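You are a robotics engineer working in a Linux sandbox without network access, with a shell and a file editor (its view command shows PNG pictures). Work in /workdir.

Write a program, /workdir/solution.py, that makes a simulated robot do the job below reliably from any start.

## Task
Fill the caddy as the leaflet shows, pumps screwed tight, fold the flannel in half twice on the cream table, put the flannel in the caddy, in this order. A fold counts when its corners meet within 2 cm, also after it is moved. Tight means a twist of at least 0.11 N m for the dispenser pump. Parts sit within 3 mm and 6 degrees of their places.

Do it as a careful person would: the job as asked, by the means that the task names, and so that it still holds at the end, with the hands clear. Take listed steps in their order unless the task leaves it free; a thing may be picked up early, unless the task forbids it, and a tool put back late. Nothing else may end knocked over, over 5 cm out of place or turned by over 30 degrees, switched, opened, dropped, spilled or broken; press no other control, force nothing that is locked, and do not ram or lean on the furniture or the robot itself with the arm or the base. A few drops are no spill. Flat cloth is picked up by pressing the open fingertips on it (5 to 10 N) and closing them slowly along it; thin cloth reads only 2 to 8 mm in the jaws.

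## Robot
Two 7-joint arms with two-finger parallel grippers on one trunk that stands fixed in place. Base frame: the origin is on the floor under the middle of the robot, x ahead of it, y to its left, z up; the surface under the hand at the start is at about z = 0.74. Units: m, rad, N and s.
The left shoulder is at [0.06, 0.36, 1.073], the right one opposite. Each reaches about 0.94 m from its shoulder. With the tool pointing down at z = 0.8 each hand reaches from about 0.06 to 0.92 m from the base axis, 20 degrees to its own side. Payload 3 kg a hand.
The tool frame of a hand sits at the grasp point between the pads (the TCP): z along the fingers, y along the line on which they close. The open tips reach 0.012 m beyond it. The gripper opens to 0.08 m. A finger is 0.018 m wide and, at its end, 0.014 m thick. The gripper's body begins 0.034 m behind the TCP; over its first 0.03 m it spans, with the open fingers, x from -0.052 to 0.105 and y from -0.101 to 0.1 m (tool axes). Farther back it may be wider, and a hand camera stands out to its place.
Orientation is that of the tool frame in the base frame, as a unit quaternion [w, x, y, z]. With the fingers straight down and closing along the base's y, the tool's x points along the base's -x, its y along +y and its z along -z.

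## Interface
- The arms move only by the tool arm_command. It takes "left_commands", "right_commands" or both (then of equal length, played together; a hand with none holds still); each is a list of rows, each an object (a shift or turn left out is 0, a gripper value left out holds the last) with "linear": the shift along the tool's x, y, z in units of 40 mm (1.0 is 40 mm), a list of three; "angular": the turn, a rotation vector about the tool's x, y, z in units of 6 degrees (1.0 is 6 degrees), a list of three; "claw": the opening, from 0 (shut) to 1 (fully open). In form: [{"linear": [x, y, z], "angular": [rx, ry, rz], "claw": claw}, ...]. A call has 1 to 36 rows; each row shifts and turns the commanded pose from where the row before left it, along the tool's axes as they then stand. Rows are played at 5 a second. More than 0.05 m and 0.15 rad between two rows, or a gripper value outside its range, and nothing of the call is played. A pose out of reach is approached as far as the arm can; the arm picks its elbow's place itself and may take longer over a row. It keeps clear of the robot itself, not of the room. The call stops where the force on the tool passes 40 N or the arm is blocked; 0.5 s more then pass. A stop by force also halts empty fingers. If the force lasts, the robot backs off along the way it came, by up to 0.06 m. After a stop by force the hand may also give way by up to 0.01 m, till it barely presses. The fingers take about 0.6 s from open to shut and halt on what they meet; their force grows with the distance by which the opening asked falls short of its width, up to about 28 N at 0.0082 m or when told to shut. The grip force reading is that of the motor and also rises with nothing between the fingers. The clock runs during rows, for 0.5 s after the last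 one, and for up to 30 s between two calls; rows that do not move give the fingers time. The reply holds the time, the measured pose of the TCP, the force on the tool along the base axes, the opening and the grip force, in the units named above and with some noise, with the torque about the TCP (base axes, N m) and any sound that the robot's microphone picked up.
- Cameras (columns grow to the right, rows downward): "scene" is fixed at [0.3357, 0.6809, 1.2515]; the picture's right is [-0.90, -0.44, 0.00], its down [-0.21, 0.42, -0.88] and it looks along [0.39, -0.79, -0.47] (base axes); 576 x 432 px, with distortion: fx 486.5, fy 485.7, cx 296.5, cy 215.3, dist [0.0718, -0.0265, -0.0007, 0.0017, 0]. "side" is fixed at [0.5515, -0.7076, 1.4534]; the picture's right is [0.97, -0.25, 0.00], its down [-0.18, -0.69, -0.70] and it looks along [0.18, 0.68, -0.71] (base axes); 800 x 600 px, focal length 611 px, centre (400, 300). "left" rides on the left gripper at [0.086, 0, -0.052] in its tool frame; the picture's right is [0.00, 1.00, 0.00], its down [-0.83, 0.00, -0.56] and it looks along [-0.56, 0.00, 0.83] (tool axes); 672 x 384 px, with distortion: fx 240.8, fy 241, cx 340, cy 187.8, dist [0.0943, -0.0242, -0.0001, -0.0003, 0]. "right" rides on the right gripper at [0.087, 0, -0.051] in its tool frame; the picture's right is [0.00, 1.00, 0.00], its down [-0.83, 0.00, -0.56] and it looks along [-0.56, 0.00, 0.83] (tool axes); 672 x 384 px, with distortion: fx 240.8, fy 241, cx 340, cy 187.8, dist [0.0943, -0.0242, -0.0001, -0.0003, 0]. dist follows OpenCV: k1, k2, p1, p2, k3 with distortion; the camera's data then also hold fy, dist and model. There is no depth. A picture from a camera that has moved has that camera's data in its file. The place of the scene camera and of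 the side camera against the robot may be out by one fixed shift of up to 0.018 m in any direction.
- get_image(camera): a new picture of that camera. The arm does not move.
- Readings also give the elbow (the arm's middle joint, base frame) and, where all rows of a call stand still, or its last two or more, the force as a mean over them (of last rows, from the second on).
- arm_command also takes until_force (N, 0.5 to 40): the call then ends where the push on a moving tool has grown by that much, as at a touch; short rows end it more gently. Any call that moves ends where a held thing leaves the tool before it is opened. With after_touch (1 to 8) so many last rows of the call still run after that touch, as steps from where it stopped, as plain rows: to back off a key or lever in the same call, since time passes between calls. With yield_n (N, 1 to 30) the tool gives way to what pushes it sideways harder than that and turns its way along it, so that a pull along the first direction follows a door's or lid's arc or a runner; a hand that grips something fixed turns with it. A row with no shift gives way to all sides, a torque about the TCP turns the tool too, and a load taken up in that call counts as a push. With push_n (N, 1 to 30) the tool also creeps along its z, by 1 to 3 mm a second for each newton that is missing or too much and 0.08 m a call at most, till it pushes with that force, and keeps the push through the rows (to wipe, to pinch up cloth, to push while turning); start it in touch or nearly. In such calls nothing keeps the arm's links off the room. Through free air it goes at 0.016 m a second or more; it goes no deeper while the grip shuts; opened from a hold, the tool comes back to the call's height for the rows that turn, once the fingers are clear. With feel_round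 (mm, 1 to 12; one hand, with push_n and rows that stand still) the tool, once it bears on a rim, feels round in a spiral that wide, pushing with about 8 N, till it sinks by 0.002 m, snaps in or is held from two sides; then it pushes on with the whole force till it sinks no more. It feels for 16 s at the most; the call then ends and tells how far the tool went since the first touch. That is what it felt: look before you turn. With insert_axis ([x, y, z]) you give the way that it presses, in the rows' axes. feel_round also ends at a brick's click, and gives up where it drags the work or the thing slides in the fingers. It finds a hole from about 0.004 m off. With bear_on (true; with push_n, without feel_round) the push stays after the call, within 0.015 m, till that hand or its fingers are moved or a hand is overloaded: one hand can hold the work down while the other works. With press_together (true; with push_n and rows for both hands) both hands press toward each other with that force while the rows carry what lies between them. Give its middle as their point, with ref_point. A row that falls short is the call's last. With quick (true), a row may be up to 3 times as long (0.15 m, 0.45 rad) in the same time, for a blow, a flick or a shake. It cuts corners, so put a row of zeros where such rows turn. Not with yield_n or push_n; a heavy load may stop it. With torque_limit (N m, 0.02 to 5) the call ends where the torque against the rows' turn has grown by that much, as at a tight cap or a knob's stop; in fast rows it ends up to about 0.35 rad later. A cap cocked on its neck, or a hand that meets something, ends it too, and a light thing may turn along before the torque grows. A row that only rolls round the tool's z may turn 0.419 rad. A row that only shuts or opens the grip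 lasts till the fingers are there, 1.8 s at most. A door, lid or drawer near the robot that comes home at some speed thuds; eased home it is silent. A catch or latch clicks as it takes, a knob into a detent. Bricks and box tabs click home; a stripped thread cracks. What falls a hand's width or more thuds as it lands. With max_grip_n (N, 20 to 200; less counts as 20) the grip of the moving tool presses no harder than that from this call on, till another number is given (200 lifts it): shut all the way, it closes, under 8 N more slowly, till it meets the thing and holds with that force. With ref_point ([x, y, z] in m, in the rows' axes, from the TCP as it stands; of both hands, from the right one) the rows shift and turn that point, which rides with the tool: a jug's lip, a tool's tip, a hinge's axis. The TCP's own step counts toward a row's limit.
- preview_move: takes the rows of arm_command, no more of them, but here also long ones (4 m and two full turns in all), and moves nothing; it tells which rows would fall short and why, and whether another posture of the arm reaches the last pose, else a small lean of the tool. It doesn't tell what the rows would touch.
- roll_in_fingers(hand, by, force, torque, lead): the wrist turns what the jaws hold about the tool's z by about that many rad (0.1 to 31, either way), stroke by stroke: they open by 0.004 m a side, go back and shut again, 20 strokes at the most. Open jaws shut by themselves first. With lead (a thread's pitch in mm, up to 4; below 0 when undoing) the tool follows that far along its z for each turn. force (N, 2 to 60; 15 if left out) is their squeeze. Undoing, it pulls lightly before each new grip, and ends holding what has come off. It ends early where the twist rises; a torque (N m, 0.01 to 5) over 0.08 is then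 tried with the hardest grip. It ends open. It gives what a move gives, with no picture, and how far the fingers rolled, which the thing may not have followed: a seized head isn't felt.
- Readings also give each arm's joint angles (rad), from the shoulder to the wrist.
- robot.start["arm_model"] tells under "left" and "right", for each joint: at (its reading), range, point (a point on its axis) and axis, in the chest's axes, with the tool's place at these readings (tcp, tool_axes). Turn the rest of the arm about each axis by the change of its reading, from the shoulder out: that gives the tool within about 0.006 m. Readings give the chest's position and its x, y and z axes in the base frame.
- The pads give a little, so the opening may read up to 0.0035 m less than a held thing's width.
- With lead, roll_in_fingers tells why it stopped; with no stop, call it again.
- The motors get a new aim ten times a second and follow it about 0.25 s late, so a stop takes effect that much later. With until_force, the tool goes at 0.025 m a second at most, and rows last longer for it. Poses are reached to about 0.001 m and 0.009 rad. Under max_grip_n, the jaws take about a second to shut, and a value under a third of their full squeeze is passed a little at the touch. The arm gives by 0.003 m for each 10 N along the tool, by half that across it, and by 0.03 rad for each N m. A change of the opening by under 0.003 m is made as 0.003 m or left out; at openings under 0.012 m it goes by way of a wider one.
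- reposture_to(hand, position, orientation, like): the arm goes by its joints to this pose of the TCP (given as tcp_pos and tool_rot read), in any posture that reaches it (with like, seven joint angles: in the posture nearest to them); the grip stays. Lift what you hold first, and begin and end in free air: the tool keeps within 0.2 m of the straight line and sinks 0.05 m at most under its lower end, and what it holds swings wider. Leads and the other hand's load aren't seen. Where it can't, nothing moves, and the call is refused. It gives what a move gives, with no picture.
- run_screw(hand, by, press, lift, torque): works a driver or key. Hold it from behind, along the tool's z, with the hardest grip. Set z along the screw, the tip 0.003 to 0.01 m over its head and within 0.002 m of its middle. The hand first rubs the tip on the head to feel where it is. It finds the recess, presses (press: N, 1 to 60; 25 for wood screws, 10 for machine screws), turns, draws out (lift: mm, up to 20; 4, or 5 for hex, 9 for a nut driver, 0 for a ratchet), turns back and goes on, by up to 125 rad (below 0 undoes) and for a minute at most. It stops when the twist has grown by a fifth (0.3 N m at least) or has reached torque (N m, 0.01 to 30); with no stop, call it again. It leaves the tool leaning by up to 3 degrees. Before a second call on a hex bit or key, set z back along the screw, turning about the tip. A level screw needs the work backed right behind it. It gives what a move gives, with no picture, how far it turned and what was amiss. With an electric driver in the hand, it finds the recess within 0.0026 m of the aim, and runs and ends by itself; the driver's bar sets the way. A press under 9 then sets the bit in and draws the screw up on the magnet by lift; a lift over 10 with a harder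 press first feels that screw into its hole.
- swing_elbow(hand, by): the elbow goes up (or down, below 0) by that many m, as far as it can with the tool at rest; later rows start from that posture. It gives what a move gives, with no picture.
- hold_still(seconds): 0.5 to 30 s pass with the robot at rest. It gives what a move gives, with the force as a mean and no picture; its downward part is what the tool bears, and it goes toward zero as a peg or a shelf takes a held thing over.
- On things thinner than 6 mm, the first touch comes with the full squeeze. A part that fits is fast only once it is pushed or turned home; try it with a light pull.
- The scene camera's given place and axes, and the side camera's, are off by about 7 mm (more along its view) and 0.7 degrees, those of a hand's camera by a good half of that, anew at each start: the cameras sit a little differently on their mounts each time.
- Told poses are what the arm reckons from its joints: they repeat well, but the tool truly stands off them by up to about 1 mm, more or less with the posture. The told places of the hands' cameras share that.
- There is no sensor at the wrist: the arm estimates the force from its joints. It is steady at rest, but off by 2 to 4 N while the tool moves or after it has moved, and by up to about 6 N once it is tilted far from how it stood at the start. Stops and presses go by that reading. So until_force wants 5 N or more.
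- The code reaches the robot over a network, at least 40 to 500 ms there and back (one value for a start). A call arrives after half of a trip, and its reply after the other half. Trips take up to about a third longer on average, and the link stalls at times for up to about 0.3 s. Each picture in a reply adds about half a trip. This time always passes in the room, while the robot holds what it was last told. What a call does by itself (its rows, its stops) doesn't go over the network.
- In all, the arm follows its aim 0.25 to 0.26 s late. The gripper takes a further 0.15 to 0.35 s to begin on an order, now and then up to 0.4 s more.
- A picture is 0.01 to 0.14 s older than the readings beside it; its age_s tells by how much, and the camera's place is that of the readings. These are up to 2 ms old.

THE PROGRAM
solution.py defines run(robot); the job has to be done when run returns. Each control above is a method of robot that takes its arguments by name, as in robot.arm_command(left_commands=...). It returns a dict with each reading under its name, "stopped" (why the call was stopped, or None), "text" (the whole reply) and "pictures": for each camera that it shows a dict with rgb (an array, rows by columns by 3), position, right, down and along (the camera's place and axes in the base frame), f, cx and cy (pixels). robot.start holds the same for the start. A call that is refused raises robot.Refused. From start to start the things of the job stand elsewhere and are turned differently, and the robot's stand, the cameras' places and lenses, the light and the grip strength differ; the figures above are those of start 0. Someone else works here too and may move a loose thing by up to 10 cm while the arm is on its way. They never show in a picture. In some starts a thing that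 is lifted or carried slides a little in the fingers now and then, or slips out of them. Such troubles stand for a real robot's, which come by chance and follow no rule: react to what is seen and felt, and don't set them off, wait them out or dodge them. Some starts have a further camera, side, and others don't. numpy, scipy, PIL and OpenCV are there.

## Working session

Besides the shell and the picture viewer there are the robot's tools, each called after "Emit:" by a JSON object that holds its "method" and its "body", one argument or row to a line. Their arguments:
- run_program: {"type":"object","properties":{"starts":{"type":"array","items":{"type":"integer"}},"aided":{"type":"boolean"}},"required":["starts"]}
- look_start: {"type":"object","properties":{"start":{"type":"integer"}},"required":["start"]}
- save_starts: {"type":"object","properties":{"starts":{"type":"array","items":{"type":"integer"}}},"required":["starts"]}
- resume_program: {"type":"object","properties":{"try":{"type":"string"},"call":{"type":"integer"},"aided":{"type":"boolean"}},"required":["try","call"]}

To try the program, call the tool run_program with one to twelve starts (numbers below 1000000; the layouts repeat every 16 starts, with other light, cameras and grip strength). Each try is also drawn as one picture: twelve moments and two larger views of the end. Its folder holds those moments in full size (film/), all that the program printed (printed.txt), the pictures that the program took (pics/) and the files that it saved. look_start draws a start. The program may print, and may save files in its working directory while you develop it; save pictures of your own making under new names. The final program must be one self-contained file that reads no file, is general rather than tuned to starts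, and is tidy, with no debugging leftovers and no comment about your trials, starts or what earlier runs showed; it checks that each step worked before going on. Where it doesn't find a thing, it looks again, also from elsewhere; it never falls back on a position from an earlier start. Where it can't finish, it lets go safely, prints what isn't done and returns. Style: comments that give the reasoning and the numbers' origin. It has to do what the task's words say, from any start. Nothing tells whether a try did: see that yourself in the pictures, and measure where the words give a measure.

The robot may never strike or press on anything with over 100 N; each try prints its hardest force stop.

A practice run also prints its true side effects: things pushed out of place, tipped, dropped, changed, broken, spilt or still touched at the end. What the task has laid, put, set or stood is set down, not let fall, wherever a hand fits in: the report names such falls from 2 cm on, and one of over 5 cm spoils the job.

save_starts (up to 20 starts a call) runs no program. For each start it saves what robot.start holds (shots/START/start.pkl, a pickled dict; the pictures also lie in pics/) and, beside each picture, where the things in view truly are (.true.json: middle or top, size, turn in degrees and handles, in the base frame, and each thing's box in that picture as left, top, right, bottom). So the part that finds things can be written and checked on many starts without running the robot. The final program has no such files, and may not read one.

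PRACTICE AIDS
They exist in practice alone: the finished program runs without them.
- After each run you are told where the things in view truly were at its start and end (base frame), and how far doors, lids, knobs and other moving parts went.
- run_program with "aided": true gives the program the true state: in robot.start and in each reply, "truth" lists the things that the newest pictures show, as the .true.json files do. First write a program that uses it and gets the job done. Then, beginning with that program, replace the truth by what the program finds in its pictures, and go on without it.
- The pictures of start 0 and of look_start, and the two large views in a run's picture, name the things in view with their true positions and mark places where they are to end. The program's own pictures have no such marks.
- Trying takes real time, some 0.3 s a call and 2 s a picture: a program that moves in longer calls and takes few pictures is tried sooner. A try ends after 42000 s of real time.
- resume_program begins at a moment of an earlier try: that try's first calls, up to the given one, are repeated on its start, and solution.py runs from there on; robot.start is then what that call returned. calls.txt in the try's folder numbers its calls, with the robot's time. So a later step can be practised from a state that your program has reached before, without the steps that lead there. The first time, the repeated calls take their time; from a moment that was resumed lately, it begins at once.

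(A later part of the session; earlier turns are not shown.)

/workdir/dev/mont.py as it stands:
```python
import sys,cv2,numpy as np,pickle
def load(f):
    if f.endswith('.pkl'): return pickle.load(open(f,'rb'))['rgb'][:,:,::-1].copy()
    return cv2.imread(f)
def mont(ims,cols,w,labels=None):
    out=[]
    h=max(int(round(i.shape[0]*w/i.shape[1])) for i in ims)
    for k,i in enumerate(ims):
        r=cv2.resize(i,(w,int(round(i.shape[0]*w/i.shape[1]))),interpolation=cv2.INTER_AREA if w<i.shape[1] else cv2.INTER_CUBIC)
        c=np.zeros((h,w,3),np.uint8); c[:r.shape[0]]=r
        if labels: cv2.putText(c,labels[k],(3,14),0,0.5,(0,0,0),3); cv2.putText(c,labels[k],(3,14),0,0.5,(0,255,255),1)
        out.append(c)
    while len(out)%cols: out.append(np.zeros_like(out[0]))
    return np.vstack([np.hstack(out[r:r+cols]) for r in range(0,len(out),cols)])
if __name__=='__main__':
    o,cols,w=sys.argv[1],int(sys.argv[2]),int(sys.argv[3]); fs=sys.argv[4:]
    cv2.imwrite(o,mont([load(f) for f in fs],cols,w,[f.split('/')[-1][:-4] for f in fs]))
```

```bash
cd /workdir && cat src/60_scene.py src/65_planning.py
```

```text
# ---------------------------------------------------------------------------------------------
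# Keeping track of the caddy and its parts
# ---------------------------------------------------------------------------------------------
# Spots to look at when a thing's place is unknown; together they cover what the right hand reaches.
SEARCH = [(0.66, -0.3), (0.66, -0.05), (0.8, -0.2), (0.7, -0.52), (0.8, -0.42), (0.7, 0.12)]
ON_END, ON_SIDE, ON_FACE = np.eye(3), rotation([0, math.pi / 2, 0]), rotation([math.pi / 2, 0, 0])
ATTITUDES = {SOAP: (ON_END, ON_SIDE, ON_FACE), WASH: (ON_END, ON_SIDE), LOTION: (ON_END, ON_SIDE), HOLDER: (ON_END,)}


class Scene:
    """The rigid things, as last seen by the right hand's camera."""

    def __init__(self, hand):
        self.hand = hand
        self.things = [Thing(body) for body in (CADDY, SOAP, WASH, LOTION, HOLDER, PUMP, PUMP)]
        self.caddy, self.soap, self.wash, self.lotion, self.holder, *self.pumps = self.things
        self.home = None        # where the caddy stood before the robot moved it
        self.heaps = []         # the flannel, as something to keep clear of

    def known(self, *but):
        return [thing for thing in self.things if thing.pose is not None and thing not in but]

    def room(self, points, *but):
        """How near these points come to the table or to a thing on it."""
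        middle = points.mean(0)
        return min([points[:, 2].min() - TABLE] + [thing.gap(points) for thing in self.known(*but) + self.heaps
                                                   if dist(middle[:2], thing.middle[:2]) < 0.35])

    def view(self, xy, yaw, distance=0.3):
        """Look at a spot from 30 degrees off the vertical: from straight above, gloss hides colours."""
        for tilt in range(30, 60, 5):
            pose = self.hand.overhead(viewpoint(at(xy, TABLE + 0.04), self.hand.outward(xy) + yaw, tilt, distance))
            if dist(pose.points(EYE)[:2], xy) < (distance + 0.03) * math.sin(math.radians(tilt)):
                break
        self.hand.travel(pose)
        return self.hand.look()

    def best_fit(self, thing, starts, shots, **options):
        """Take the best of the poses to which these starts lead, if edges and colour bear it out."""
        others, best = self.known(thing), (0.0, None)
        for start in starts:
            pose, share = align(thing.body, start, shots, others, **options)
            colour = agreement(thing.body, pose, shots, others)
            if min(share, colour) > 0.4 and share + colour > best[0]:
                best = share + colour, pose
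        thing.pose = best[1] or thing.pose
        return best[1] is not None

    def confirm(self, thing, shots):
        """Whether the thing is still about where it was; its pose is refined."""
        return thing.pose is not None and self.best_fit(thing, [thing.pose], shots)

    def spot(self, thing, shots):
        """Search these pictures for the thing, wherever it was before."""
        body, others = thing.body, self.known(thing)
        if body is CADDY:
            return self.best_fit(thing, [spot_caddy(shot, others)[0] for shot in shots], shots)
        starts = []
        for shot in shots:
            free = shot.mask(body.colour) & shot.table_mask(0.03 if body is not HOLDER else 0.0)
            for other in others:
                if other.body.colour == body.colour:
                    free &= ~grown(shot.outline(other.pose.points(other.body.coloured)), 3)
            for blob in blobs(grown(free, 1), 120)[:3]:
                starts += self.guess(shot, body, blob)
        return self.best_fit(thing, starts, shots, reaches=(14, 9, 5, 3, 2.5))

    def guess(self, shot, body, blob):
        if body is PUMP:
            return guesses(shot, body, blob, [ON_END], TABLE + HOLDER.size[2] + PUMP.corners[:, 2].min())
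        return guesses(shot, body, blob, ATTITUDES[body], TABLE)

    def locate(self, thing):
        """Find the thing in two pictures from different sides: where it was, else anywhere."""
        for xy in ([] if thing.pose is None else [thing.middle[:2]]) + SEARCH:
            for _ in range(2):
                shots = [self.view(xy, yaw) for yaw in (-35, 35)]
                if not (self.confirm(thing, shots) or self.spot(thing, shots)):
                    break
                if dist(thing.middle[:2], xy) < 0.12:
                    return
                xy = thing.middle[:2]
        thing.pose = None
        raise Trouble(f'the {thing.body.name} was not found')

    def missing(self, shot):
        """The things in whose place this picture shows bare table."""
        return [thing for thing in self.known() if agreement(thing.body, thing.pose, [shot], self.known(thing)) < -0.3]

    def survey(self):
        """Find the caddy, and by it the camera's true mounting; then find all the parts."""
        hand, caddy = self.hand, self.caddy
        self.locate(caddy)
        shots = []
        for yaw in (70, 0, -70):
            hand.travel(viewpoint(caddy.middle, yaw, 30, 0.28))
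            shots.append(hand.look())
        caddy.pose, _ = align(CADDY, caddy.pose, shots, mount=hand.mount, reaches=(12, 8, 5, 3, 2.5, 2.5))
        self.home = caddy.pose
        for xy, things in ((SEARCH[1], self.things[1:3]), (SEARCH[0], self.things[1:4]), ((0.66, -0.44), self.things[3:])):
            shots = [self.view(xy, yaw) for yaw in (-35, 35)]
            for thing in things:
                if thing.pose is None:
                    self.spot(thing, shots)
        for thing in self.things:
            if thing.pose is None:
                self.locate(thing)


# ---------------------------------------------------------------------------------------------
# Planning grasps and ways
# ---------------------------------------------------------------------------------------------
HOVER = 0.05            # a grasp is approached from this far above, after a last look
LEAST_ROOM = 0.003      # about twice the error with which things are seen
GOOD_ROOM = 0.012
WALL_GRIP = 0.024       # the TCP's height on the caddy's wall: the tips stay 6 mm above its floor
WALL_OPENING = 0.024

Plan = collections.namedtuple('Plan', 'cost held width opening goal')


def tilt_of(pose):
    return math.degrees(math.acos(np.clip(-pose.R[2, 2], -1, 1)))


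def along(start, poses):
    """Poses along a route, some 15 mm or 6 degrees apart."""
    for end in poses:
        count = math.ceil(max(dist(start.p, end.p) / 0.015, start.angle_to(end) / 6, 1))
        yield from (start.between(end, k / count) for k in range(1, count + 1))
        start = end


def grasps(thing, most_lean):
    """Ways to take a thing with the pads flat on it: (pose of the hand, width between the pads)."""
    body, R = thing.body, thing.pose.R
    if body is PUMP:
        # The fingers keep off the spout of a standing pump, and take a lying one across its axis.
        ways = [(heading(R[:, 0]) if thing.upright else heading(R[:, 2]) + 90, COLLAR)]
    else:
        ways = [(heading(R[:, k]), body.size[k]) for k in (0, 1) if abs(R[2, k]) < 0.2]
    for (across, width), side, height in itertools.product(ways, (-90, 90), body.grips):
        p = thing.pose.points([0.0, 0.0, height])
        for lean in range(-most_lean, most_lean + 1, 10):
            yield Pose(at(p, max(p[2], TABLE + TIP + 0.007)), tool(across + side, lean)), width


def alike(body, pose):
    """All the poses in which the body takes up the same space as in this one."""
    flips = [Pose([0, 0, 0], ON_END)] + [Pose(UP * body.size[2], ON_FACE @ ON_FACE)] * (body is SOAP)
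    return [pose @ Pose.standing(0, 0, yaw, 0) @ flip for yaw in np.arange(0, 360, body.symmetry) for flip in flips]


class Planner:
    """Tries out poses of the right hand against its reach and against the scene."""

    def __init__(self, scene):
        self.scene, self.hand = scene, scene.hand

    def room_at(self, pose, opening, *but):
        """The least room round the hand on its way down to a pose; none if that is out of reach."""
        steps = [pose.shifted(UP * HOVER * k) for k in (0, 0.5, 1, 1.6)]
        if tilt_of(pose) > 62 or not all(map(self.hand.reaches, steps)):
            return 0.0
        return min(self.scene.room(step.points(gripper(opening)), *but) for step in steps)

    def transfer(self, thing, goals, most_lean):
        """The best way to bring a thing to one of the goals, or None: upright, roomy, with little turning."""
        plans = []
        for grasp, width in grasps(thing, most_lean):
            held = grasp.inverse() @ thing.pose
            room, opening = max((min(self.room_at(grasp, width + play, thing), GOOD_ROOM) + play / 5, width + play)
                                for play in (0.012, 0.024))
            room -= (opening - width) / 5
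            for goal in goals if room > LEAST_ROOM else ():
                put = goal @ held.inverse()
                least = min(room, self.room_at(put, width + 0.01, thing))
                if least > LEAST_ROOM:
                    twists = self.hand.twist(grasp), self.hand.twist(put)
                    cost = (tilt_of(grasp) + 1.5 * tilt_of(put) + 0.1 * np.abs(twists).sum()
                            + 3000 * (GOOD_ROOM - least) + 1000 * dist(held.points(thing.body.middle), 0.0))
                    plans.append(Plan(cost, held, width, opening, goal))
        return min(plans, key=lambda plan: plan.cost, default=None)

    def carry(self, thing, held, start, end):
        """The lowest route from one pose of the hand to another on which it and its load pass freely."""
        points = np.vstack([gripper(0.05), held.points(thing.body.skin)])
        for z in np.arange(max(start.p[2], end.p[2]), TABLE + 0.3, 0.008):
            route = [start.raised_to(z)] + self.hand.route(start.raised_to(z), end.raised_to(z))
            if all(self.scene.room(pose.points(points), thing) > 0.008 for pose in along(route[0], route)):
                return route + [end]
        raise Trouble(f'there is no way for the {thing.body.name}')

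    def wall_grasps(self):
        """Grips on the caddy's walls that have room, in its own frame, the best first."""
        spots = ([((x, -0.095), 90) for x in (-0.04, -0.01, 0.03, 0.07, 0.1)]
                 + [((0.127, y), 0) for y in (-0.07, -0.03, 0.02)]
                 + [((x, y), 0) for x in (-0.1255, -0.0672) for y in (-POCKET_Y, POCKET_Y)])
        found = []
        for (xy, across), side, lean in itertools.product(spots, (-90, 90), range(-30, 31, 15)):
            grip = Pose(at(xy, WALL_GRIP + abs(lean) * 1e-4), tool(across + side, lean))
            if self.room_at(self.scene.caddy.pose @ grip, WALL_OPENING) > LEAST_ROOM:
                # The farther from the load, which is mostly in the pockets, the more it twists in the pads.
                found.append((abs(lean) + 200 * dist(xy, (-0.04, 0.0)), grip))
        return [grip for _, grip in sorted(found, key=lambda option: option[0])]

    def slide(self, goals, load):
        """For the first of these poses to which the caddy can be slid: the grip and the caddy's route.

        `load` is what stands in it. The leaflet stands just behind it, 0.97 m off or more and up to
        6 degrees askew: past 0.95 m the caddy keeps in front of such a line through its first place.
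        """
        scene, start = self.scene, self.scene.caddy.pose
        riders = [scene.caddy, *load]
        walls = CADDY.skin[CADDY.skin[:, 2] > RIM / 2]
        least = min(GOOD_ROOM, scene.room(start.points(walls), *riders) - 0.001)
        backs = [max(pose.points(walls), key=lambda point: point[0]) for pose in (scene.home, start)]
        grips = self.wall_grasps()

        def free(pose):
            points = pose.points(walls)
            limit = np.max([x + 0.005 - 0.1 * np.abs(points[:, 1] - y) for x, y, _ in backs], axis=0)
            return (np.all(points[:, 0] < np.maximum(limit, 0.95)) and points[:, 0].min() > TOP[0] - 0.02
                    and scene.room(points, *riders) > least)

        for goal in filter(free, goals):
            corners = [Pose(p, start.R) for p in (at((start.p[0], goal.p[1]), TABLE), at((goal.p[0], start.p[1]), TABLE))]
            for route in ([goal], [corners[0], goal], [Pose(corners[1].p, goal.R), goal]):
                way = list(along(start, route))
                for grip in grips if all(map(free, way)) else ():
                    if (self.room_at(goal @ grip, WALL_OPENING, *riders) > LEAST_ROOM and all(
                            self.hand.reaches(pose @ grip)
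                            and scene.room((pose @ grip).points(HAND_BODY), *riders) > 2 * LEAST_ROOM for pose in way)):
                        return grip, route
        raise Trouble('the caddy cannot be slid to where it is needed')
```

```bash
cd /workdir && cat src/70_filling.py dev/sim.py dev/r1.py dev/spy.py
```

```text
# ---------------------------------------------------------------------------------------------
# Filling the caddy
# ---------------------------------------------------------------------------------------------
UPRIGHT_REACH = 0.77      # from the shoulder, with the fingers straight down and 12 mm to spare
LOOSE, TIGHT = NECK_TOP - 0.003, NECK_TOP - 0.012     # the collar's height on its bottle: 3 turns of 3 mm
PITCH_MM = 3.0
TWIST = 0.2               # N m: well over the 0.11 asked for, since the arm only estimates it
# Where a part lands on a rim, it is tried again so far beside (in the hand's axes).
PROBES = np.array([(0, 0), (0, 0), (2, 0), (-2, 0), (0, 2), (0, -2), (3.5, 0), (-3.5, 0)]) / 1000


def retried(step, recover, tries):
    """Run a step; after a trouble, recover and run it again."""
    for left in reversed(range(tries)):
        try:
            return step()
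        except Trouble as trouble:
            if not left:
                raise
            print('Trying again:', trouble)
            recover()


def misfit(thing, place):
    """How far a thing is from a place: (m, degrees)."""
    return (dist(thing.middle, place.points(thing.body.middle)),
            min(thing.pose.angle_to(pose) for pose in alike(thing.body, place)))


class Filling:
    """The leaflet's steps, done by the right hand."""

    def __init__(self, arms, scene):
        self.arms, self.scene, self.hand = arms, scene, scene.hand
        self.planner = Planner(scene)
        self.load = []            # what has been put in the caddy
        self.carried = None       # (thing, its pose in the hand, its width, where it came from)
        self.doubts = []          # things to be located again after a trouble
        self.pockets = {scene.soap: 0.0, scene.wash: -POCKET_Y, scene.lotion: POCKET_Y}

    def pocket(self, part):
        return self.scene.caddy.pose @ Pose.standing(POCKET_X, self.pockets[part], 0.0, FLOOR)

    def neck(self, bottle, height):
        """A pump's place on a bottle. The leaflet has the spouts toward the caddy's front."""
        return Pose(bottle.pose.points(UP * height), self.scene.caddy.pose.R)

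    def check(self, *things):
        """One look: these things must be where they were thought to be, and no other one gone."""
        scene, shot = self.scene, self.hand.look()
        before = [thing.pose for thing in things]
        gone = [thing for thing, pose in zip(things, before)
                if not scene.confirm(thing, [shot]) or misfit(thing, pose)[0] > 0.008]
        gone += [thing for thing in scene.missing(shot) if thing not in gone + [self.carried and self.carried[0]]]
        if gone:
            self.doubts += gone
            raise Trouble(f'the {gone[0].body.name} is not where it was')
        return shot

    def descend(self, pose, force):
        """Go down slowly, stopping at a touch. One stop may be the force estimate's own noise."""
        for _ in range(2):
            if self.hand.move(pose, speed=0.025, settle=1, until_force=force):
                return True
            if self.hand.pose.p[2] - pose.p[2] < 0.008:
                break
        return False

    def grasp(self, thing, held, opening, width):
        """Close the fingers on a thing so that it has the pose `held` in the hand."""
        hand = self.hand
        hand.travel((thing.pose @ held.inverse()).shifted(UP * HOVER), opening)
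        self.check(thing)
        self.doubts.append(thing)
        pose = thing.pose @ held.inverse()
        self.arms.insist(self.descend(pose, 8))
        hand.grip(0.0)
        if abs(hand.width - width) > 0.0045:
            hand.grip(opening)
            raise Trouble(f'the fingers missed the {thing.body.name}')
        # The pads centre the thing and square it; the hand's own small miss stays in the other two axes.
        return held.shifted(hand.pose.local(pose.p) * [1, 0, 1])

    def follow(self, arrived=True):
        """After a move with something in the hand: is it still there, and where is it now?"""
        thing, held, width, _ = self.carried
        thing.pose = self.hand.pose @ held
        if self.hand.width < width - 0.007:
            self.carried, thing.pose = None, thing.pose.raised_to(TABLE)
            raise Trouble(f'the {thing.body.name} slipped out of the fingers')
        self.arms.insist(arrived)

    def refit_in_hand(self, shot):
        """Follow a slide in the fingers. A change under 1.5 mm is within the fit's own error."""
        thing, held, width, origin = self.carried
        others = self.scene.known(thing)
        starts = [thing.pose.shifted(-UP * sunk) for sunk in (0.0, 0.006)]
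        pose, share = max((align(thing.body, start, [shot], others, self.hand.pose, IN_JAWS, reaches=(12, 7, 4, 2.5))
                           for start in starts), key=lambda fit: fit[1])
        change = np.abs(pose.points(thing.body.corners) - thing.pose.points(thing.body.corners)).max()
        if share > 0.55 and change > 0.003:
            seen = self.hand.pose.inverse() @ pose
            self.carried = thing, seen.shifted([0.0, held.p[1] - seen.p[1], 0.0]), width, origin
            self.follow()

    def move_to(self, thing, plan, place, bases, depth):
        """Carry a thing to place(), which depends on the things `bases`, and lower it `depth` into there."""
        hand = self.hand
        variant = place().inverse() @ plan.goal
        self.carried = thing, self.grasp(thing, plan.held, plan.opening, plan.width), plan.width, thing.pose

        def hand_pose(above):
            return (place() @ variant @ self.carried[1].inverse()).shifted(UP * above)

        route = self.planner.carry(thing, self.carried[1], hand.pose, hand_pose(depth + 0.014))
        self.follow(hand.move(route[0], speed=0.08))
        self.follow(hand.move(*route[1:], speed=0.14, turn=6, settle=2))
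        for probe in PROBES:
            self.refit_in_hand(self.check(*bases))
            aside = at(towards(hand.pose.yaw) * probe[0] + towards(hand.pose.yaw + 90) * probe[1], 0.0)
            self.follow(hand.move(hand_pose(depth + 0.01).shifted(aside), speed=0.04, turn=3, settle=1))
            self.descend(hand_pose(-0.005).shifted(aside), 6)
            self.follow()
            if hand.pose.p[2] - hand_pose(0.0).p[2] < 0.009:
                return
            self.follow(hand.move(hand_pose(depth + 0.014), speed=0.06, settle=2))
        raise Trouble(f'the {thing.body.name} does not go into its place')

    def release(self):
        self.hand.grip(self.carried[2] + 0.01)
        self.carried = None

    def set_back(self):
        """Stand what is in the hand where it came from."""
        thing, held, _, origin = self.carried
        pose = origin @ held.inverse()
        try:
            self.hand.move(*self.planner.carry(thing, held, self.hand.pose, pose.shifted(UP * 0.012)), speed=0.08)
            self.descend(pose.shifted(-UP * 0.004), 6)
        finally:
            thing.pose = origin
            self.release()

    def recover(self):
        if self.carried:
            self.set_back()
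        caddy = self.scene.caddy
        for thing in sorted(set(self.doubts), key=self.scene.things.index):
            before = thing.pose
            self.scene.locate(thing)
            if thing is caddy:
                self.ride(before)
        self.doubts = []

    def ride(self, before):
        """What stands in the caddy has gone along with it."""
        for thing in self.load:
            thing.pose = self.scene.caddy.pose @ before.inverse() @ thing.pose

    def slide(self, goals):
        """Slide the caddy over the table by one of its walls, to the first of the goals that is open."""
        hand, caddy = self.hand, self.scene.caddy
        grip, route = self.planner.slide(goals, self.load)
        self.grasp(caddy, grip.inverse(), WALL_OPENING, 0.007)
        start, offset = caddy.pose, (caddy.pose @ grip).p - hand.pose.p
        hand.move(*[(pose @ grip).shifted(-offset * UP) for pose in along(start, route)], speed=0.07, turn=3, settle=1)
        reached = hand.pose @ grip.inverse()
        caddy.pose = Pose.standing(*reached.xy, reached.yaw)
        self.ride(start)
        hand.grip(WALL_OPENING)
        self.recover()

    def bring_within_reach(self, part):
        """Slide the caddy so that this part's pocket, and if it can be the later ones, come in upright reach."""
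        start, shoulder = self.scene.caddy.pose, self.hand.shoulder

        def beyond(pose):
            return np.array([max(dist(pose.points([POCKET_X, y, 0.0])[:2], shoulder[:2]) - UPRIGHT_REACH, 0.0)
                             for y in (self.pockets[part], -POCKET_Y, POCKET_Y)])

        options = [(beyond(pose) @ [20, 4, 4] + math.hypot(dx, dy) + abs(turn) / 1000, pose)
                   for dx, dy, turn in itertools.product(np.arange(-0.18, 0.01, 0.02), np.arange(-0.03, 0.22, 0.03),
                                                         range(0, 76, 15))
                   for pose in [Pose.standing(*(start.xy + [dx, dy]), start.yaw + turn)]
                   if beyond(pose)[0] < 0.6 * beyond(start)[0]]
        if options:
            self.slide([pose for _, pose in sorted(options, key=lambda option: option[0])])

    def plan(self, thing, place, part):
        """A way to bring a thing to place(), which is over the pocket of `part`."""
        def best(lean):
            return self.planner.transfer(thing, alike(thing.body, place()), lean)

        lean = 0 if thing.body is PUMP else 20
        plan = best(lean)
        if plan is None:
            self.bring_within_reach(part)
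            plan = best(lean) or best(2 * lean)
        if plan is None:
            raise Trouble(f'the {thing.body.name} cannot be taken where it is')
        return plan

    def put_in(self, part):
        def place():
            return self.pocket(part)

        if misfit(part, place())[0] > 0.004:
            self.move_to(part, self.plan(part, place, part), place, [self.scene.caddy], RIM - FLOOR)
            self.release()
            part.pose = place()
            self.hand.travel(self.hand.overhead(self.hand.pose))
            self.check(self.scene.caddy, part)
        off, turned = misfit(part, place())
        if off > 0.004 or turned > 8:
            raise Trouble(f'the {part.body.name} does not sit in its pocket')
        self.load.append(part)
        self.doubts = []

    def screw(self, by, **options):
        reply = self.arms.call('roll_in_fingers', hand=self.hand.name, by=by, force=15,
                               lead=math.copysign(PITCH_MM, by), **options)
        return abs(reply['fingers rolled'])

    def fit_pump(self, bottle):
        scene, hand = self.scene, self.hand
        pump = min((pump for pump in scene.pumps if pump not in self.load), key=lambda pump: dist(pump.middle, bottle.middle))

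        def place():
            return self.neck(bottle, LOOSE)

        self.move_to(pump, self.plan(pump, place, bottle), place, [scene.caddy, bottle], 0.062)
        self.carried = None
        rolled = self.screw(ROLL, torque=TWIST)
        hand.grip(WIDE)
        pump.pose = self.neck(bottle, LOOSE - rolled / 2 / math.pi * 0.003)
        self.load.append(pump)
        self.doubts = []

    def put_back(self):
        """Slide the caddy home. The fold needs room, so it may stop up to 35 mm short, to the right."""
        home = self.scene.home

        def cost(pose):
            intrusion = pose.points([POCKET_X, -POCKET_Y, 0.0])[1] + 0.13
            return 3 * max(intrusion, 0.0) + dist(pose.p, home.p) + abs(wrap(pose.yaw - home.yaw)) / 500

        goals = [Pose.standing(*(home.xy + [dx, dy]), home.yaw + turn) for dx, dy, turn in itertools.product(
            (0.0, -0.01, -0.02, -0.03), np.arange(-0.035, 0.036, 0.007), (0, 5, 10, -5)) if math.hypot(dx, dy) < 0.037]
        self.slide(sorted(goals, key=cost))
        if dist(self.scene.caddy.pose.p, home.p) > 0.043 or abs(wrap(self.scene.caddy.pose.yaw - home.yaw)) > 18:
            raise Trouble('the caddy is not back in its place')


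# kinematic stub with perfect perception, for the rigid steps: tests planning, reach and collisions
import sys,pickle,json,glob,time,os,io,contextlib
from off import *
ROLL=19
def layout(k):
    if k<16:
        T={}
        for f in glob.glob(f'/workdir/shots/{k}/pics/*.true.json'):
            d=json.load(open(f)); d=d['things'] if isinstance(d,dict) else d
            T.update({t['name']:t for t in d if 'centre' in t})
        T.setdefault('pump holder',dict(centre=[0.65,-0.45],yaw=-100))
        return [Pose.standing(*T[n]['centre'][:2],T[n]['yaw']) for n in('caddy','soap bar','hand wash bottle','hand lotion bottle','pump holder')]
    r=np.random.RandomState(k); U=r.uniform
    while True:
        P=[Pose.standing(U(.79,.855),U(-.35,-.17),U(-120,-60)),Pose.standing(U(.595,.73),U(-.23,0),U(-33,33)),Pose.standing(U(.595,.73),U(-.225,-.1),U(-122,-58)),Pose.standing(U(.6,.68),U(-.33,-.275),U(-122,-53)),Pose.standing(U(.6,.725),U(-.505,-.39),U(-122,-60))]
        W=[Thing(b,p) for b,p in zip((CADDY,SOAP,WASH,LOTION,HOLDER),P)]
        if all(max(a.gap(b.pose.points(b.body.skin)),b.gap(a.pose.points(a.body.skin)))>0.012 for a,b in itertools.combinations(W,2)): return P
class Stub:
    class Refused(Exception): pass
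    def __init__(s,k):
        s.start=pickle.load(open(f'/workdir/shots/{k%16}/start.pkl','rb')); s.s={a:b for a,b in s.start.items() if a!='pictures'}; s.notes=[]; s.low=(1,None)
    def arm_command(s,**kw):
        for h in('left','right'):
            rows=kw.get(h+'_commands')
            if not rows: continue
            q=s.s[h+'_tool_rot']; R=Rotation.from_quat(list(q[1:])+[q[0]]).as_matrix(); p=np.array(s.s[h+'_tcp_pos']); hand=getattr(s.A,h)
            for r in rows:
                l=np.array(r['linear'])*.04; a=np.radians(np.array(r['angular'])*6); assert np.linalg.norm(l)<=.05 and np.linalg.norm(a)<=.15
                p=p+R@l; R=R@rotation(a); P=Pose(p,R)
                if 'claw' in r: s.s[h+'_grip_width']=r['claw']*.08 if r['claw']>0 else s.w
                if hand.stretch(P)>0.70 or not -116<hand.twist(P)*(1 if h=='right' else -1)<175: s.notes.append(('FAR',p.round(3),round(hand.stretch(P),3),round(hand.twist(P))))
                if h=='right' and s.sc.caddy.pose is not None and not s.sliding:
                    ro=s.sc.room(P.points(gripper(round(s.s[h+'_grip_width'],3))),*([s.F.carried[0]] if s.F.carried else s.skip))
                    if ro<s.low[0]: s.low=(ro,p.round(3))
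            q=Rotation.from_matrix(R).as_quat(); s.s[h+'_tool_rot']=[q[3],*q[:3]]; s.s[h+'_tcp_pos']=p; n=len(rows)
        s.s['time']+=n*.2+.8
        return dict(s.s)
    def roll_in_fingers(s,**k): s.s['right_grip_width']=0.048; return {**s.s,'fingers rolled':18.8,'stopped':'the twist at the wrist rose'}
Hand.look=lambda s:None
Scene.confirm=lambda s,t,sh:True
Scene.missing=lambda s,sh:[]
Filling.refit_in_hand=lambda s,sh:None
def one(k,prep=None):
    st=Stub(k); A=st.A=Arms(st); sc=st.sc=Scene(A.right); F=st.F=Filling(A,sc); st.skip=[]; st.sliding=False; out=[]
    for t,p in zip(sc.things,layout(k)): t.pose=p
    for t,x in zip(sc.pumps,HOLDER_HOLES): t.pose=sc.holder.pose@Pose.standing(x,0,0,0.075)
    sc.home=sc.caddy.pose; sc.heaps=[Thing(Body('f','pink',[Prism(rectangle(0.2,0.22),0,0.04)]),Pose.standing(0.77,0.28,0))]
    g=F.grasp
    def grasp(t,held,op,w):
        st.w=w; st.skip=[t]; r=g(t,held,op,w); st.sliding=t is sc.caddy; P=A.right.pose
        if not st.sliding: out.append('%s %d/%d'%(t.body.name[-4:],tilt_of(P),A.right.twist(P)))
        return r
    F.grasp=grasp; sl=F.slide
    def slide(goals):
        a=sc.caddy.pose; sl(goals); st.sliding=False; st.skip=[]; b=sc.caddy.pose; out.append('SLIDE(%d,%d,%d)'%(*((b.xy-a.xy)*1000),b.yaw-a.yaw))
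    F.slide=slide; t0=time.time()
    if prep: prep(sc)
    try:
        for part in (sc.soap,sc.wash,sc.lotion): F.put_in(part)
        for b in (sc.lotion,sc.wash): F.fit_pump(b)
        F.put_back(); out.append('off %d,%d,%d'%(*((sc.caddy.pose.xy-sc.home.xy)*1000),sc.caddy.pose.yaw-sc.home.yaw))
    except Trouble as e: out.append('FAIL '+str(e))
    print(k,*out,'low %.1f'%(st.low[0]*1000),st.notes[:1],'t%d cpu%d'%(st.s['time'],time.time()-t0),flush=True)
if __name__=='__main__':
    for k in eval(sys.argv[1]): one(k)
ROLL=3.0
def truth_pose(name,near=None):
    ts=S.thing(name)
    if not ts: return None
    t=min(ts,key=lambda t:dist(t['centre'],near)) if near is not None else ts[0]
    return t
NAMES={'caddy':'caddy','soap':'soap bar','hand wash':'hand wash bottle','hand lotion':'hand lotion bottle','pump holder':'pump holder','pump':'dispenser pump'}
def err(thing,pose=None):
    pose=pose or thing.pose; b=thing.body
    c=pose.points([0,-0.007,-0.0095] if b is PUMP else [0,0,b.corners[:,2].max()/2]); t=truth_pose(NAMES[b.name],c)
    if t is None: return b.name+' ?'
    e=(c-np.array(t['centre']))*1000
    return '%s e=%.1f,%.1f,%.1f y%.1f tilt %s/%.1f'%(b.name,*e,wrap(pose.yaw-t['yaw'],b.symmetry),t.get('tilt'),math.degrees(math.acos(min(1,pose.R[2,2]))))
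def spy_on(cls,name,after):
    f=getattr(cls,name)
    def g(self,*a,**k):
        try: r=f(self,*a,**k)
        except Trouble as e: log('  !',name,e); raise
        after(self,r,*a,**k); return r
    setattr(cls,name,g)
def instrument():
    f0=align
    def al(body,pose,shots,others=(),frame=None,ways=ON_TABLE,**k):
        p,q=f0(body,pose,shots,others,frame,ways,**k); al.last=q
        if ways==IN_JAWS: log('  jaws q%.2f'%q,err(Thing(body,p)),'| was',err(Thing(body,pose)))
        return p,q
    globals()['align']=al
    spy_on(Scene,'best_fit',lambda s,r,t,st,sh,**k: log('  fit',r,len(st),'q%.2f'%getattr(al,'last',0),t.pose is not None and ('a%.2f '%agreement(t.body,t.pose,sh,s.known(t))+err(t))))
    spy_on(Planner,'transfer',lambda s,r,t,g,l: log('plan',t.body.name,l,r and ('cost %.0f w %.3f op %.3f pick'%(r.cost,r.width,r.opening),(t.pose@r.held.inverse()).p,round(s.hand.twist(t.pose@r.held.inverse())),round(tilt_of(t.pose@r.held.inverse())),'put',round(s.hand.twist(r.goal@r.held.inverse())))))
    spy_on(Planner,'slide',lambda s,r,g,l: log('slide grip',r[0].p,round(r[0].yaw),round(tilt_of(r[0])),'from',s.scene.caddy.pose.xy,round(s.scene.caddy.pose.yaw),'to',[(p.xy,round(p.yaw)) for p in r[1]]))
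    spy_on(Filling,'descend',lambda s,r,p,f: log('descend',r,'dz %.1f'%(1000*(s.hand.pose.p[2]-p.p[2])),'w',s.hand.width,s.hand.force,'#%d t=%.0f'%(S.k,S.last['time'])))
    spy_on(Filling,'screw',lambda s,r,*a,**k: log('screw',r,s.arms.stopped,s.hand.pose.p))
    spy_on(Filling,'fit_pump',lambda s,r,b: (s.hand.travel(s.hand.overhead(s.hand.pose)),s.hand.look(),log('pump end',err(s.load[-1]),err(b))))
def run(robot):
    global S
    S=Spy(robot); A=Arms(S); t0=time.time(); instrument()
    try:
        L,R=A.hands
        L.travel(Pose([0.5,0.36,1.03],tool(0)))
        sc=Scene(R); sc.survey(); log('survey',*[err(t) for t in sc.things],R.mount,S.last['time'],sep='\n  ')
        pickle.dump({'right':R.mount},open('mounts.pkl','wb'))
        F=Filling(A,sc)
        for part in (sc.soap,sc.wash,sc.lotion): retried(lambda:F.put_in(part),F.recover,4); log('DONE',part.body.name,S.last['time'])
        for b in (sc.lotion,sc.wash): retried(lambda:F.fit_pump(b),F.recover,3); log('DONE pump',S.last['time'])
        retried(F.put_back,F.recover,3); print('all',end=' ')
    except Exception as e:
        log(traceback.format_exc()); print('EXC',str(e)[:80])
    print(round(time.time()-t0),S.last['time'])
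# ---- dev harness: logs calls, saves pictures, keeps truth
import pickle, time, traceback
_log=open('log.txt','w')
np.set_printoptions(precision=4,suppress=True,linewidth=200)
def log(*a): print(*a,file=_log,flush=True)
class Spy:
    def __init__(s,robot):
        s.r=robot; s.start=robot.start; s.Refused=robot.Refused; s.last=dict(robot.start); s.truth=robot.start.get('truth'); s.n=0; s.tag=None; s.k=0; s.calls=open('rows.txt','w')
    def __getattr__(s,name):
        f=getattr(s.r,name)
        def g(**kw):
            s.k+=1
            try: rep=f(**kw)
            except s.Refused as e: log('REFUSED',name,str(e)[:200]); raise
            s.last.update({k:v for k,v in rep.items() if k!='pictures'})
            if rep.get('truth'): s.truth=rep['truth']
            if name=='get_image':
                cam=kw['camera']; d=dict(rep['pictures'][cam]); d['readings']={k:v for k,v in s.last.items() if k not in('text','arm_model')}; d['cam']=cam
                d['rgb']=np.asarray(d['rgb']).astype(np.uint8); s.n+=1
                tag=s.tag or '%03d'%s.n; s.tag=None
                pickle.dump(d,open(f'shot_{tag}.pkl','wb')); log(f'#{s.k} shot',tag,cam)
            elif name!='preview_move':
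                l=s.last; ex=[x for x in rep['text'].split('\n') if x and not x.startswith(('left_','right_','chest','time','truth','stops so far')) and 'joints allow' not in x]
                hs=[h for h in('left','right') if h+'_commands' in kw or kw.get('hand')==h]
                print(f"#{s.k} t={l['time']:.1f} {name[:4]}",*[f"{h[0]}{len(kw.get(h+'_commands',[]))} p={l[h+'_tcp_pos']} F={l[h+'_contact_force']} w={l[h+'_grip_width']} g={l[h+'_gripper_force']} j={l[h+'_joint angles']}" for h in hs],' '.join(ex)[:300],file=s.calls,flush=True)
                if ex: log(f"#{s.k} t={l['time']:.1f}",' '.join(ex)[:170])
            return rep
        return g
    def things(s):
        t=s.truth or []
        return t['things'] if isinstance(t,dict) and 'things' in t else t
    def thing(s,name): return [t for t in s.things() if t['name']==name and 'centre' in t]
    def cloth(s,tag=''):
        t=s.thing('flannel')
        if t:
            if tag: log(tag,'cloth',t[0]['own_corners'],'open',t[0]['lies_open'],'top',t[0]['top_z'],f"#{s.k} t={s.last['time']}")
            return np.array(t[0]['own_corners'])
def start_number():
    import os
    try: return int(os.getcwd().split('start')[-1].split('_')[0])
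    except ValueError: return 0
```

```bash
cd /workdir && cat dev/e10.py dev/off.py py
```

```text
BATCH=10
STARTS=[0,4,5,16,20,21,32,36,37,48,52,53]
YC=0.135
def look(h,tag): S.tag=tag; return h.look()
def park(h): return Pose([0.5,-0.3,1.03],tool(30)) if h.name=='right' else Pose([0.5,0.36,1.03],tool(0))
def overview(A,tag,y=YC,height=LAYER):
    L,R=A.hands
    A.move({L:[L.pose.raised_to(max(L.pose.p[2],0.87)),Pose([0.66,y,1.02],tool(0))],R:[R.pose.raised_to(max(R.pose.p[2],0.9)),park(R)]},opening=WIDE,settle=1)
    o=Outline(look(L,tag),height); S.cloth(tag); return o
def calibrate(A):
    L,R=A.hands
    A.move({L:[park(L)],R:[viewpoint(np.array([0.75,-0.28,0.74]),0,15,0.38)]},settle=1); shots=[look(R,'s0')]
    c,q=spot_caddy(shots[0],np.zeros(shots[0].size,bool))
    for y in (70,0,-70): R.move(viewpoint(at(c.xy,0.755),y,30,0.28),settle=1); shots.append(R.look())
    c,q=align(CADDY,c,shots,mount=R.mount,reaches=(12,8,5,3,2.5,2.5)); log('cal',c.p,c.yaw,q,R.mount)
    R.move(Pose([0.45,-0.5,1.05],tool(0))); shots=[]
    for r in (45,0,-45): L.move(viewpoint(at(c.xy,0.755),-50,50,0.44,r),settle=1); shots.append(L.look())
    _,q=align(CADDY,c,shots,ways=(),mount=L.mount,reaches=(9,6,4,2.5,2.5)); log('cal',q,L.mount)
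    pickle.dump({'left':L.mount,'right':R.mount},open('mounts.pkl','wb')); return c
def jaw(xy,z,inward,side,lean=0): return Pose(at(xy,z),tool(inward-90*side,lean,inward))
def edge_pinch(A,spots,op,anchor,layers,delta,gap=0.009,tag=None,cap=20):
    sink=0.002+0.001*layers; end=0.0045*layers; n=math.ceil((op-end)/0.006)
    def stance(p,a,side,w):
        lean=min(math.asin(delta/(w+0.014)),math.radians(cap)); s,c=math.sin(lean),math.cos(lean)
        along=op-gap-(1-anchor)*(op-w)/2-c*w/2-TIP*s
        return jaw(p+towards(a)*along,TABLE+s*(w/2+0.014)+TIP*c-sink,a,side,math.degrees(lean))
    ws=np.linspace(op,end,n+1); paths={h:[stance(*spot,w) for w in ws] for h,spot in spots.items()}
    A.move({h:[p[0].shifted([0,0,0.05]),p[0].shifted([0,0,0.012])] for h,p in paths.items()},opening=op,settle=1)
    A.move({h:[p[0]] for h,p in paths.items()},speed=0.04,settle=1,pressing=True); f=[(float(h.force[2]),round(1000*float(h.pose.p[2]-paths[h][0].p[2]-sink),1)) for h in spots]
    if tag:
        for h in spots: look(h,tag+'d'+h.name[0])
    paths={h:[p[0].shifted([0,0,0.0002])]+p[1:] for h,p in paths.items()}
    ok=A.play(paths,list(ws[1:])+[0.0],pressing=True)
    if not ok: A.grip(list(spots),0)
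    else: A.play({h:[h.aim]*2 for h in spots},[None]*2,pressing=True)
    f2=[float(h.force[2]) for h in spots]; w=[h.width for h in spots]
    if tag:
        for h in spots: look(h,tag+'s'+h.name[0])
    A.move({h:[h.aim.shifted([0,0,0.025])] for h in spots},speed=0.08)
    log('pinch',layers,op,anchor,delta,'F',f,f2,'w',w,[h.width for h in spots])
    return all(h.width>0.0015*layers for h in spots)
def release(A,inward,op,anchor=1,n=4):
    A.play({h:[h.aim.shifted(at(-towards(a)*anchor*op/2*k/n,0.0003*k)) for k in list(range(1,n+1))+[n,n]] for h,a in inward.items()},[0.006+op*k/n for k in range(1,n+1)]+[None]*2)
def bring(A,o):
    L=A.left; k,ang,inw=min(o.tips(),key=lambda t:t[1]+400*o.points[t[0]][0]); tip=o.points[k]; g=tip+towards(inw)*0.023; yaw=heading(o.middle-tip)+T['byaw']; log('tip',tip,ang,inw,yaw)
    d=Pose(at(g,0.7535),tool(yaw))
    L.move(d.raised_to(0.83),d.raised_to(0.768),opening=0.04,settle=1)
    L.move(d,speed=0.04,settle=1,pressing=True)
    if not A.play({L:[d.shifted([0,0,0.0003*(i%2)]) for i in range(8)]},[0.04*(1-i/6) for i in range(1,7)]+[None]*2,pressing=True): L.grip(0)
    log('bring w',L.width)
    L.move(*[Pose([x,y,0.765],tool(a)) for x,y,a in((tip[0]-0.022,tip[1]-0.005,-30),(0.645,0.33,30),(0.645,YC+0.09,80),(0.66,YC-0.11,100))],speed=0.15)
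    L.grip(0.06)
def hem(o):
    best=None
    for (i,ai,_),(j,aj,_) in itertools.permutations(o.tips(),2):
        l,r=o.points[i],o.points[j]; a=wrap(heading(l-r)-90)
        if 0.225<dist(l,r)<0.295 and abs(a)<40 and (o.middle-l)@towards(a)>0:
            s=o.bow(i,j)+abs(dist(l,r)-SIDE)*0.3
            if best is None or s<best[0]: best=(s,l,r)
    log('hem',best); return best
def take(A,l,r,tag,clean):
    L,R=A.hands
    for attempt in range(3):
        a=heading(l-r)-90; v=unit(l-r); ins=0.022
        A.move({L:[jaw(l-v*ins+towards(a)*0.02,0.84,a,1)],R:[jaw(r+v*ins+towards(a)*0.02,0.84,a,-1)]},opening=0.05,settle=1)
        (l,fl),(r,fr)=[Outline(look(h,tag+'h'+h.name[0])).corner(a+s*135) for h,s in((L,1),(R,-1))]; c=S.cloth(tag); log('corners',l,r,fl,fr)
        a=heading(l-r)-90; v=unit(l-r); ins=float(np.clip((dist(l,r)-0.222)/2,0.008,T['inset']))
        if edge_pinch(A,{L:(l-v*ins,a,1),R:(r+v*ins,a,-1)},T['op'],T['anchor'],1,T['delta'],tag=tag+str(attempt) if clean else None):
            look(L,tag+'pl'); look(R,tag+'pr'); return dist(l,r)/2-ins,ins
        A.move({h:[h.pose.raised_to(0.772)] for h in A.hands},speed=0.1); release(A,{h:a for h in A.hands},0.04); A.move({h:[h.pose.raised_to(0.84)] for h in A.hands})
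    raise Trouble('no pinch')
def pair(A,x,z,half,lean=0,y=YC,a=0):
    out={}
    for h,s in((A.left,1),(A.right,-1)):
        p=at(np.array([x,y])+towards(a+90)*s*half,z); q=Pose(p,tool(a-90*s,lean,a))
        out[h]=q if h.stretch(q)<0.695 else h.leaning(p,a-90*s,least=lean)
    return out
def go2(A,*stages,**kw): return A.move({h:[s[h] for s in stages] for h in A.hands},**kw)
def spread(A,l,r,tag):
    half,ins=take(A,l,r,tag,False); half=max(half+0.003,0.111)
    go2(A,{h:h.pose.raised_to(0.88) for h in A.hands},pair(A,0.62,1.04,half),speed=0.15)
    if True: go2(A,pair(A,0.52,1.04,half),pair(A,0.52,0.97,half),speed=0.15,settle=2); S.cloth('hang'); go2(A,pair(A,0.62,0.93,half),pair(A,0.80,0.80,half,25),pair(A,0.84,0.785,half,30),speed=0.13)
    else: go2(A,pair(A,0.57,1.035,half),speed=0.1,settle=3); S.cloth('hang'); go2(A,pair(A,0.60,0.99,half),pair(A,0.80,0.80,half,25),pair(A,0.84,0.785,half,30),speed=0.13)
    S.cloth('laid'); A.grip(A.hands,0.05)
def fl_(shot,a,b,default):
    try: return folded_length(shot,a,b)
    except Exception as e: log('folded_length failed',e); return default
def fold1(A,l,r):
    L,R=A.hands; half,ins=take(A,l,r,'b',True); half+=T['taut']; x0=0.615
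    go2(A,{h:h.pose.raised_to(0.86) for h in A.hands},pair(A,0.64,1.04,half),pair(A,0.52,1.04,half),pair(A,0.52,0.97,half),speed=0.15,settle=2); S.cloth('hang2')
    go2(A,pair(A,0.62,0.93,half),pair(A,T['xl'],0.84,half,20),pair(A,x0+0.10,0.80,half),speed=0.12,settle=1)
    z=T['z1']; off=0.0405; m=[(np.array([x0,YC+0.138]),0),(np.array([x0,YC-0.138]),0)]
    for tag,zz,more in(('half',z+0.003,0.018),('near',z,0.0),('placed',None,None)):
        m=[fl_(look(h,tag+h.name[0]),0,-90*s,m0) for h,s,m0 in((L,1,m[0]),(R,-1,m[1]))]; S.cloth(tag); log('meas',m,'tcp',L.pose.p,R.pose.p)
        if zz is None: break
        (l,_),(r,_)=m; a=heading(l-r)-90; c=(l+r)/2+towards(a)*(off+more)-towards(a+90)*T['shift']
        go2(A,pair(A,c[0],zz,half,0,c[1],a),speed=0.07,settle=1)
    release(A,{h:a for h in A.hands},0.045); S.cloth('opened')
def fold2(A,o):
    L=A.left; d=T['d2']; l,r=o.points[o.farthest(135)],o.points[o.farthest(-135)]; a=heading(r-l); u=towards(a+90); v=-towards(a)
    for attempt in range(3):
        L.move(jaw(l+u*d-v*0.02,0.85,a,-1),opening=0.05,settle=1); o=Outline(look(L,'chl'),0.012); l=o.points[o.farthest(a+180+45)]
        near=o.points[np.abs((o.points-l)@u-d)<0.012]; p=l+u*d+v*((near-l)@v).max(); log('end',l,p)
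        ok=edge_pinch(A,{L:(p,a,-1)},T['op2'],T['anchor2'],2,T['delta2'],tag='c%d'%attempt); look(L,'cpl'); S.cloth('lift2')
        if ok: break
        L.grip(0.05)
    else: raise Trouble('no pinch 2')
    z=T['z2']; e=r+u*d+v*T['off2']; mid=(l+r)/2+u*d
    L.move(jaw(mid+v*0.045,0.835,a,-1),jaw(mid-v*0.005,0.84,a,-1),jaw(e+v*0.022,z+0.012,a,-1),speed=0.1,settle=1)
    c,n=fl_(look(L,'arc2'),a+180,a+90,(r,0)); S.cloth('arc2'); log('meas',c,n,L.pose.p)
    L.move(jaw(c+u*d+v*T['off2'],z,a,-1),speed=0.06,settle=1)
    c,n=fl_(look(L,'placed2'),a+180,a+90,(c,0)); S.cloth('placed2'); log('meas',c,n,L.pose.p)
    release(A,{L:a+180},0.055,0.7); S.cloth('opened2'); look(L,'opened2')
    L.move(L.pose.shifted(at(-v*0.02,0.05)),speed=0.08)
def carry(A,o,cad):
    L,R=A.hands; (c,_,yaw)=cv2.minAreaRect(o.points.astype(np.float32)*1000); c=np.array(c)/1000; yaw=wrap(yaw,90); mode=T['mode']; op=T['op3']; gap=0.011
    a={'right':yaw+90,'near':yaw}[mode]; side={'right':1,'near':-1}[mode]; y0=a-90*side
    u=towards(a); w=towards(y0); corner=o.points[o.farthest(yaw-135)]
    A.move({L:[park(L)],R:[jaw(corner+w*T['d3']+u*0.03,0.85,a,side)]},opening=WIDE,settle=1); o2=Outline(look(R,'dhr'),0.022)
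    corner=corner if T['far'] else o2.points[o2.farthest(yaw-135)]
    near=o2.points[o2.seen&(np.abs((o2.points-corner)@w-T['d3'])<0.02)]; p=corner+w*T['d3']+u*((near-corner)@u).min(); log('edge',corner,p)
    edge_pinch(A,{R:(p,a,side)},op,1,4,T['delta3'],gap=gap,tag='d',cap=T['cap']); 
    look(R,'dpr'); S.cloth('lift3'); y1=cad.yaw+180; aim=y1+90*side; e=towards(aim); turn=y1-y0
    g=p+u*(op-gap-0.007); rel=yawed(turn)[:2,:2]@(g-c)
    tray=cad.points([TRAY_X,0,0])[:2]+e*0.004; end=tray+rel; far=end+e*T['reach']; log('lay',turn,end)
    R.move(R.leaning(at(g+u*0.03,0.83),y0),R.leaning(at(g+u*0.05,0.95),y0),speed=0.1); S.cloth('hang3'); look(R,'hang3'); log('w',R.width)
    R.move(R.leaning(at(far,0.95),y1),R.leaning(at(far,0.90),y1),speed=0.15,settle=3); S.cloth('carried'); log('w',R.width)
    z=T['z3']; fin=R.leaning(at(end,z),y1)
    R.move(R.leaning(at(far-e*0.005,0.862),y1),R.leaning(at(end+e*0.012,0.805),y1),fin.raised_to(0.795),fin,speed=0.07,settle=1,pressing=True); S.cloth('laid3'); look(R,'laid3'); log('w',R.width,R.force,R.pose.p)
    w0=R.width; n=8; W=T['open3']; c0=R.aim.R[:,1]*np.sign(R.aim.R[:2,1]@e); inner=R.aim.p+c0*w0/2+R.aim.R[:,2]*TIP; path=[]
    for tilt in range(T['tilt3'],-1,-2):
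        path=[]
        for k in list(range(0,n+1))+[n]:
            wk=w0+(W-w0)*k/n; Rk=tipped(tilt*k/n,aim+180)@R.aim.R; ck=Rk[:,1]*np.sign(Rk[:2,1]@e); path.append(Pose(inner-ck*wk/2-Rk[:,2]*TIP+[0,0,0.0002*(k==0)],Rk))
        if R.stretch(path[-1])<0.697: break
    log('tilt',tilt)
    A.play({R:path},[w0+(W-w0)*k/n for k in range(1,n+1)]+[None]*2,pressing=True); S.cloth('opened3'); look(R,'opened3'); log('F',R.force)
    R.move(R.aim.shifted([0,0,0.06]),speed=0.08); R.move(Pose(at(tray-[0.04,0],0.95),tool(0)),opening=WIDE,settle=1); look(R,'end'); return S.cloth('end')
def gaps(c): return np.round(sorted(np.linalg.norm((c[i]-c[j])[:2])*1000 for i in range(4) for j in range(i))).astype(int).tolist()
def run(robot):
    global S,T
    S=Spy(robot); A=Arms(S); t0=time.time(); k=STARTS.index(start_number())
    T=dict(byaw=6,op=0.05,anchor=[0.5,1][k%2],delta=0.0035,inset=0.025,taut=[0.003,0.0015][k//6],z1=0.775,shift=0.010,xl=0.812,
           d2=[0.045,0.06][(k//2)%2],op2=0.058,anchor2=1,delta2=0.0065,z2=0.785,off2=0.044,
           mode='near' if k%3 else 'right',op3=[0.078,0.07][k//6],d3=[0.05,0.03,0.05][k%3],delta3=0.012,cap=[9,13][(k//3)%2],z3=[0.774,0.79][k%2],tilt3=[14,0][k%2],open3=0.07,reach=0.09,far=0)
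    log(k,T)
    try:
        cad=calibrate(A)
        bring(A,overview(A,'heap',0.27,0.015)); o=overview(A,'brought')
        for n in range(3):
            _,l,r=hem(o); spread(A,l,r,f'a{n}'); o=overview(A,f'spread{n}')
            (l,fl),(r,fr)=o.corner(135),o.corner(-135); log('near',l,r,fl,fr,dist(l,r),o.area)
            if max(fl,fr)<0.005 and dist(l,r)>0.265: break
        print(n,end=' ')
        fold1(A,l,r); o=overview(A,'fold1',YC,0.012); print(gaps(S.cloth())[:2],end=' ')
        fold2(A,o); o=overview(A,'fold2',0.07,0.026); print(gaps(S.cloth())[-1],end=' ')
        if gaps(S.cloth())[-1]>60: raise Trouble('bad fold')
        c=carry(A,o,cad); print(gaps(c)[-1],end=' ')
    except Exception as e:
        log(traceback.format_exc()); print('EXC',str(e)[:80])
    print(round(time.time()-t0),S.last['time'])
import sys,glob,pickle,os,time; sys.path.insert(0,'/workdir/dev')
for f in sorted(glob.glob('/workdir/src/[0-9]*.py')): exec(compile(open(f).read(),f,'exec'))
from mont import mont
np.set_printoptions(precision=2,suppress=True,linewidth=200)
def load(f,mount=np.zeros(6)):
    d=pickle.load(open(f,'rb')); r=d['readings']; h=d['cam']; q=r[h+'_tool_rot']
    s=Shot(d,Pose(r[h+'_tcp_pos'],Rotation.from_quat(list(q[1:])+[q[0]]).as_matrix()),r[h+'_grip_width'],mount); s.raw=d; return s
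def runs(n): return sorted(glob.glob(f'/workdir/runs/{n}_start*'),key=lambda d:int(d.split('start')[1]))
def bgr(s): return s.rgb[:,:,::-1].astype(np.uint8).copy()
COL={'wood':(0,128,255),'pink':(180,105,255),'purple':(160,0,128),'blue':(255,0,0),'green':(0,200,0),'black':(0,0,0),'cream':(255,255,255)}
def seg(s):
    im=np.full(s.size+(3,),128,np.uint8)
    for k,c in COL.items(): im[s.mask(k)]=c
    im[s.fingers]=bgr(s)[s.fingers]; return im
def save(ims,cols,w,labels=None): cv2.imwrite('/workdir/v/a.png',mont(ims,cols,w,labels))
MOUNTS=pickle.load(open('/workdir/dev/mounts.pkl','rb')) if os.path.exists('/workdir/dev/mounts.pkl') else {}
def cload(f):
    k=int(f.split('_start')[1].split('/')[0]); s=load(f)
    if k in MOUNTS: s.remount(MOUNTS[k][s.raw['cam']])
    return s
def draw(s,fits,scale=3,crop=None,pad=25,others=()):
    im=cv2.resize(bgr(s),None,fx=scale,fy=scale,interpolation=cv2.INTER_CUBIC); U=[]
    for body,pose in fits:
        loc,n,ch=edge_points(s,body,pose,others); uv=s.project(pose.points(loc)); U.append(s.project(pose.points(body.corners)))
        for u in uv: cv2.circle(im,tuple(np.round(((u+0.5)*scale-0.5)*4).astype(int)),4,(0,0,255),-1,cv2.LINE_AA,2)
    if crop:
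        U=np.vstack(U); c=(U.min(0)+U.max(0))/2; r=np.ptp(U,axis=0).max()/2+pad; r=min(r,190); c=np.clip(c,r,np.array(s.size[::-1])-r)
        im=im[int((c[1]-r)*scale):int((c[1]+r)*scale),int((c[0]-r)*scale):int((c[0]+r)*scale)]
    return im
#!/bin/bash
cd /workdir; PYTHONPATH=$PYTHONPATH:/workdir/dev exec python3 "$@"
```

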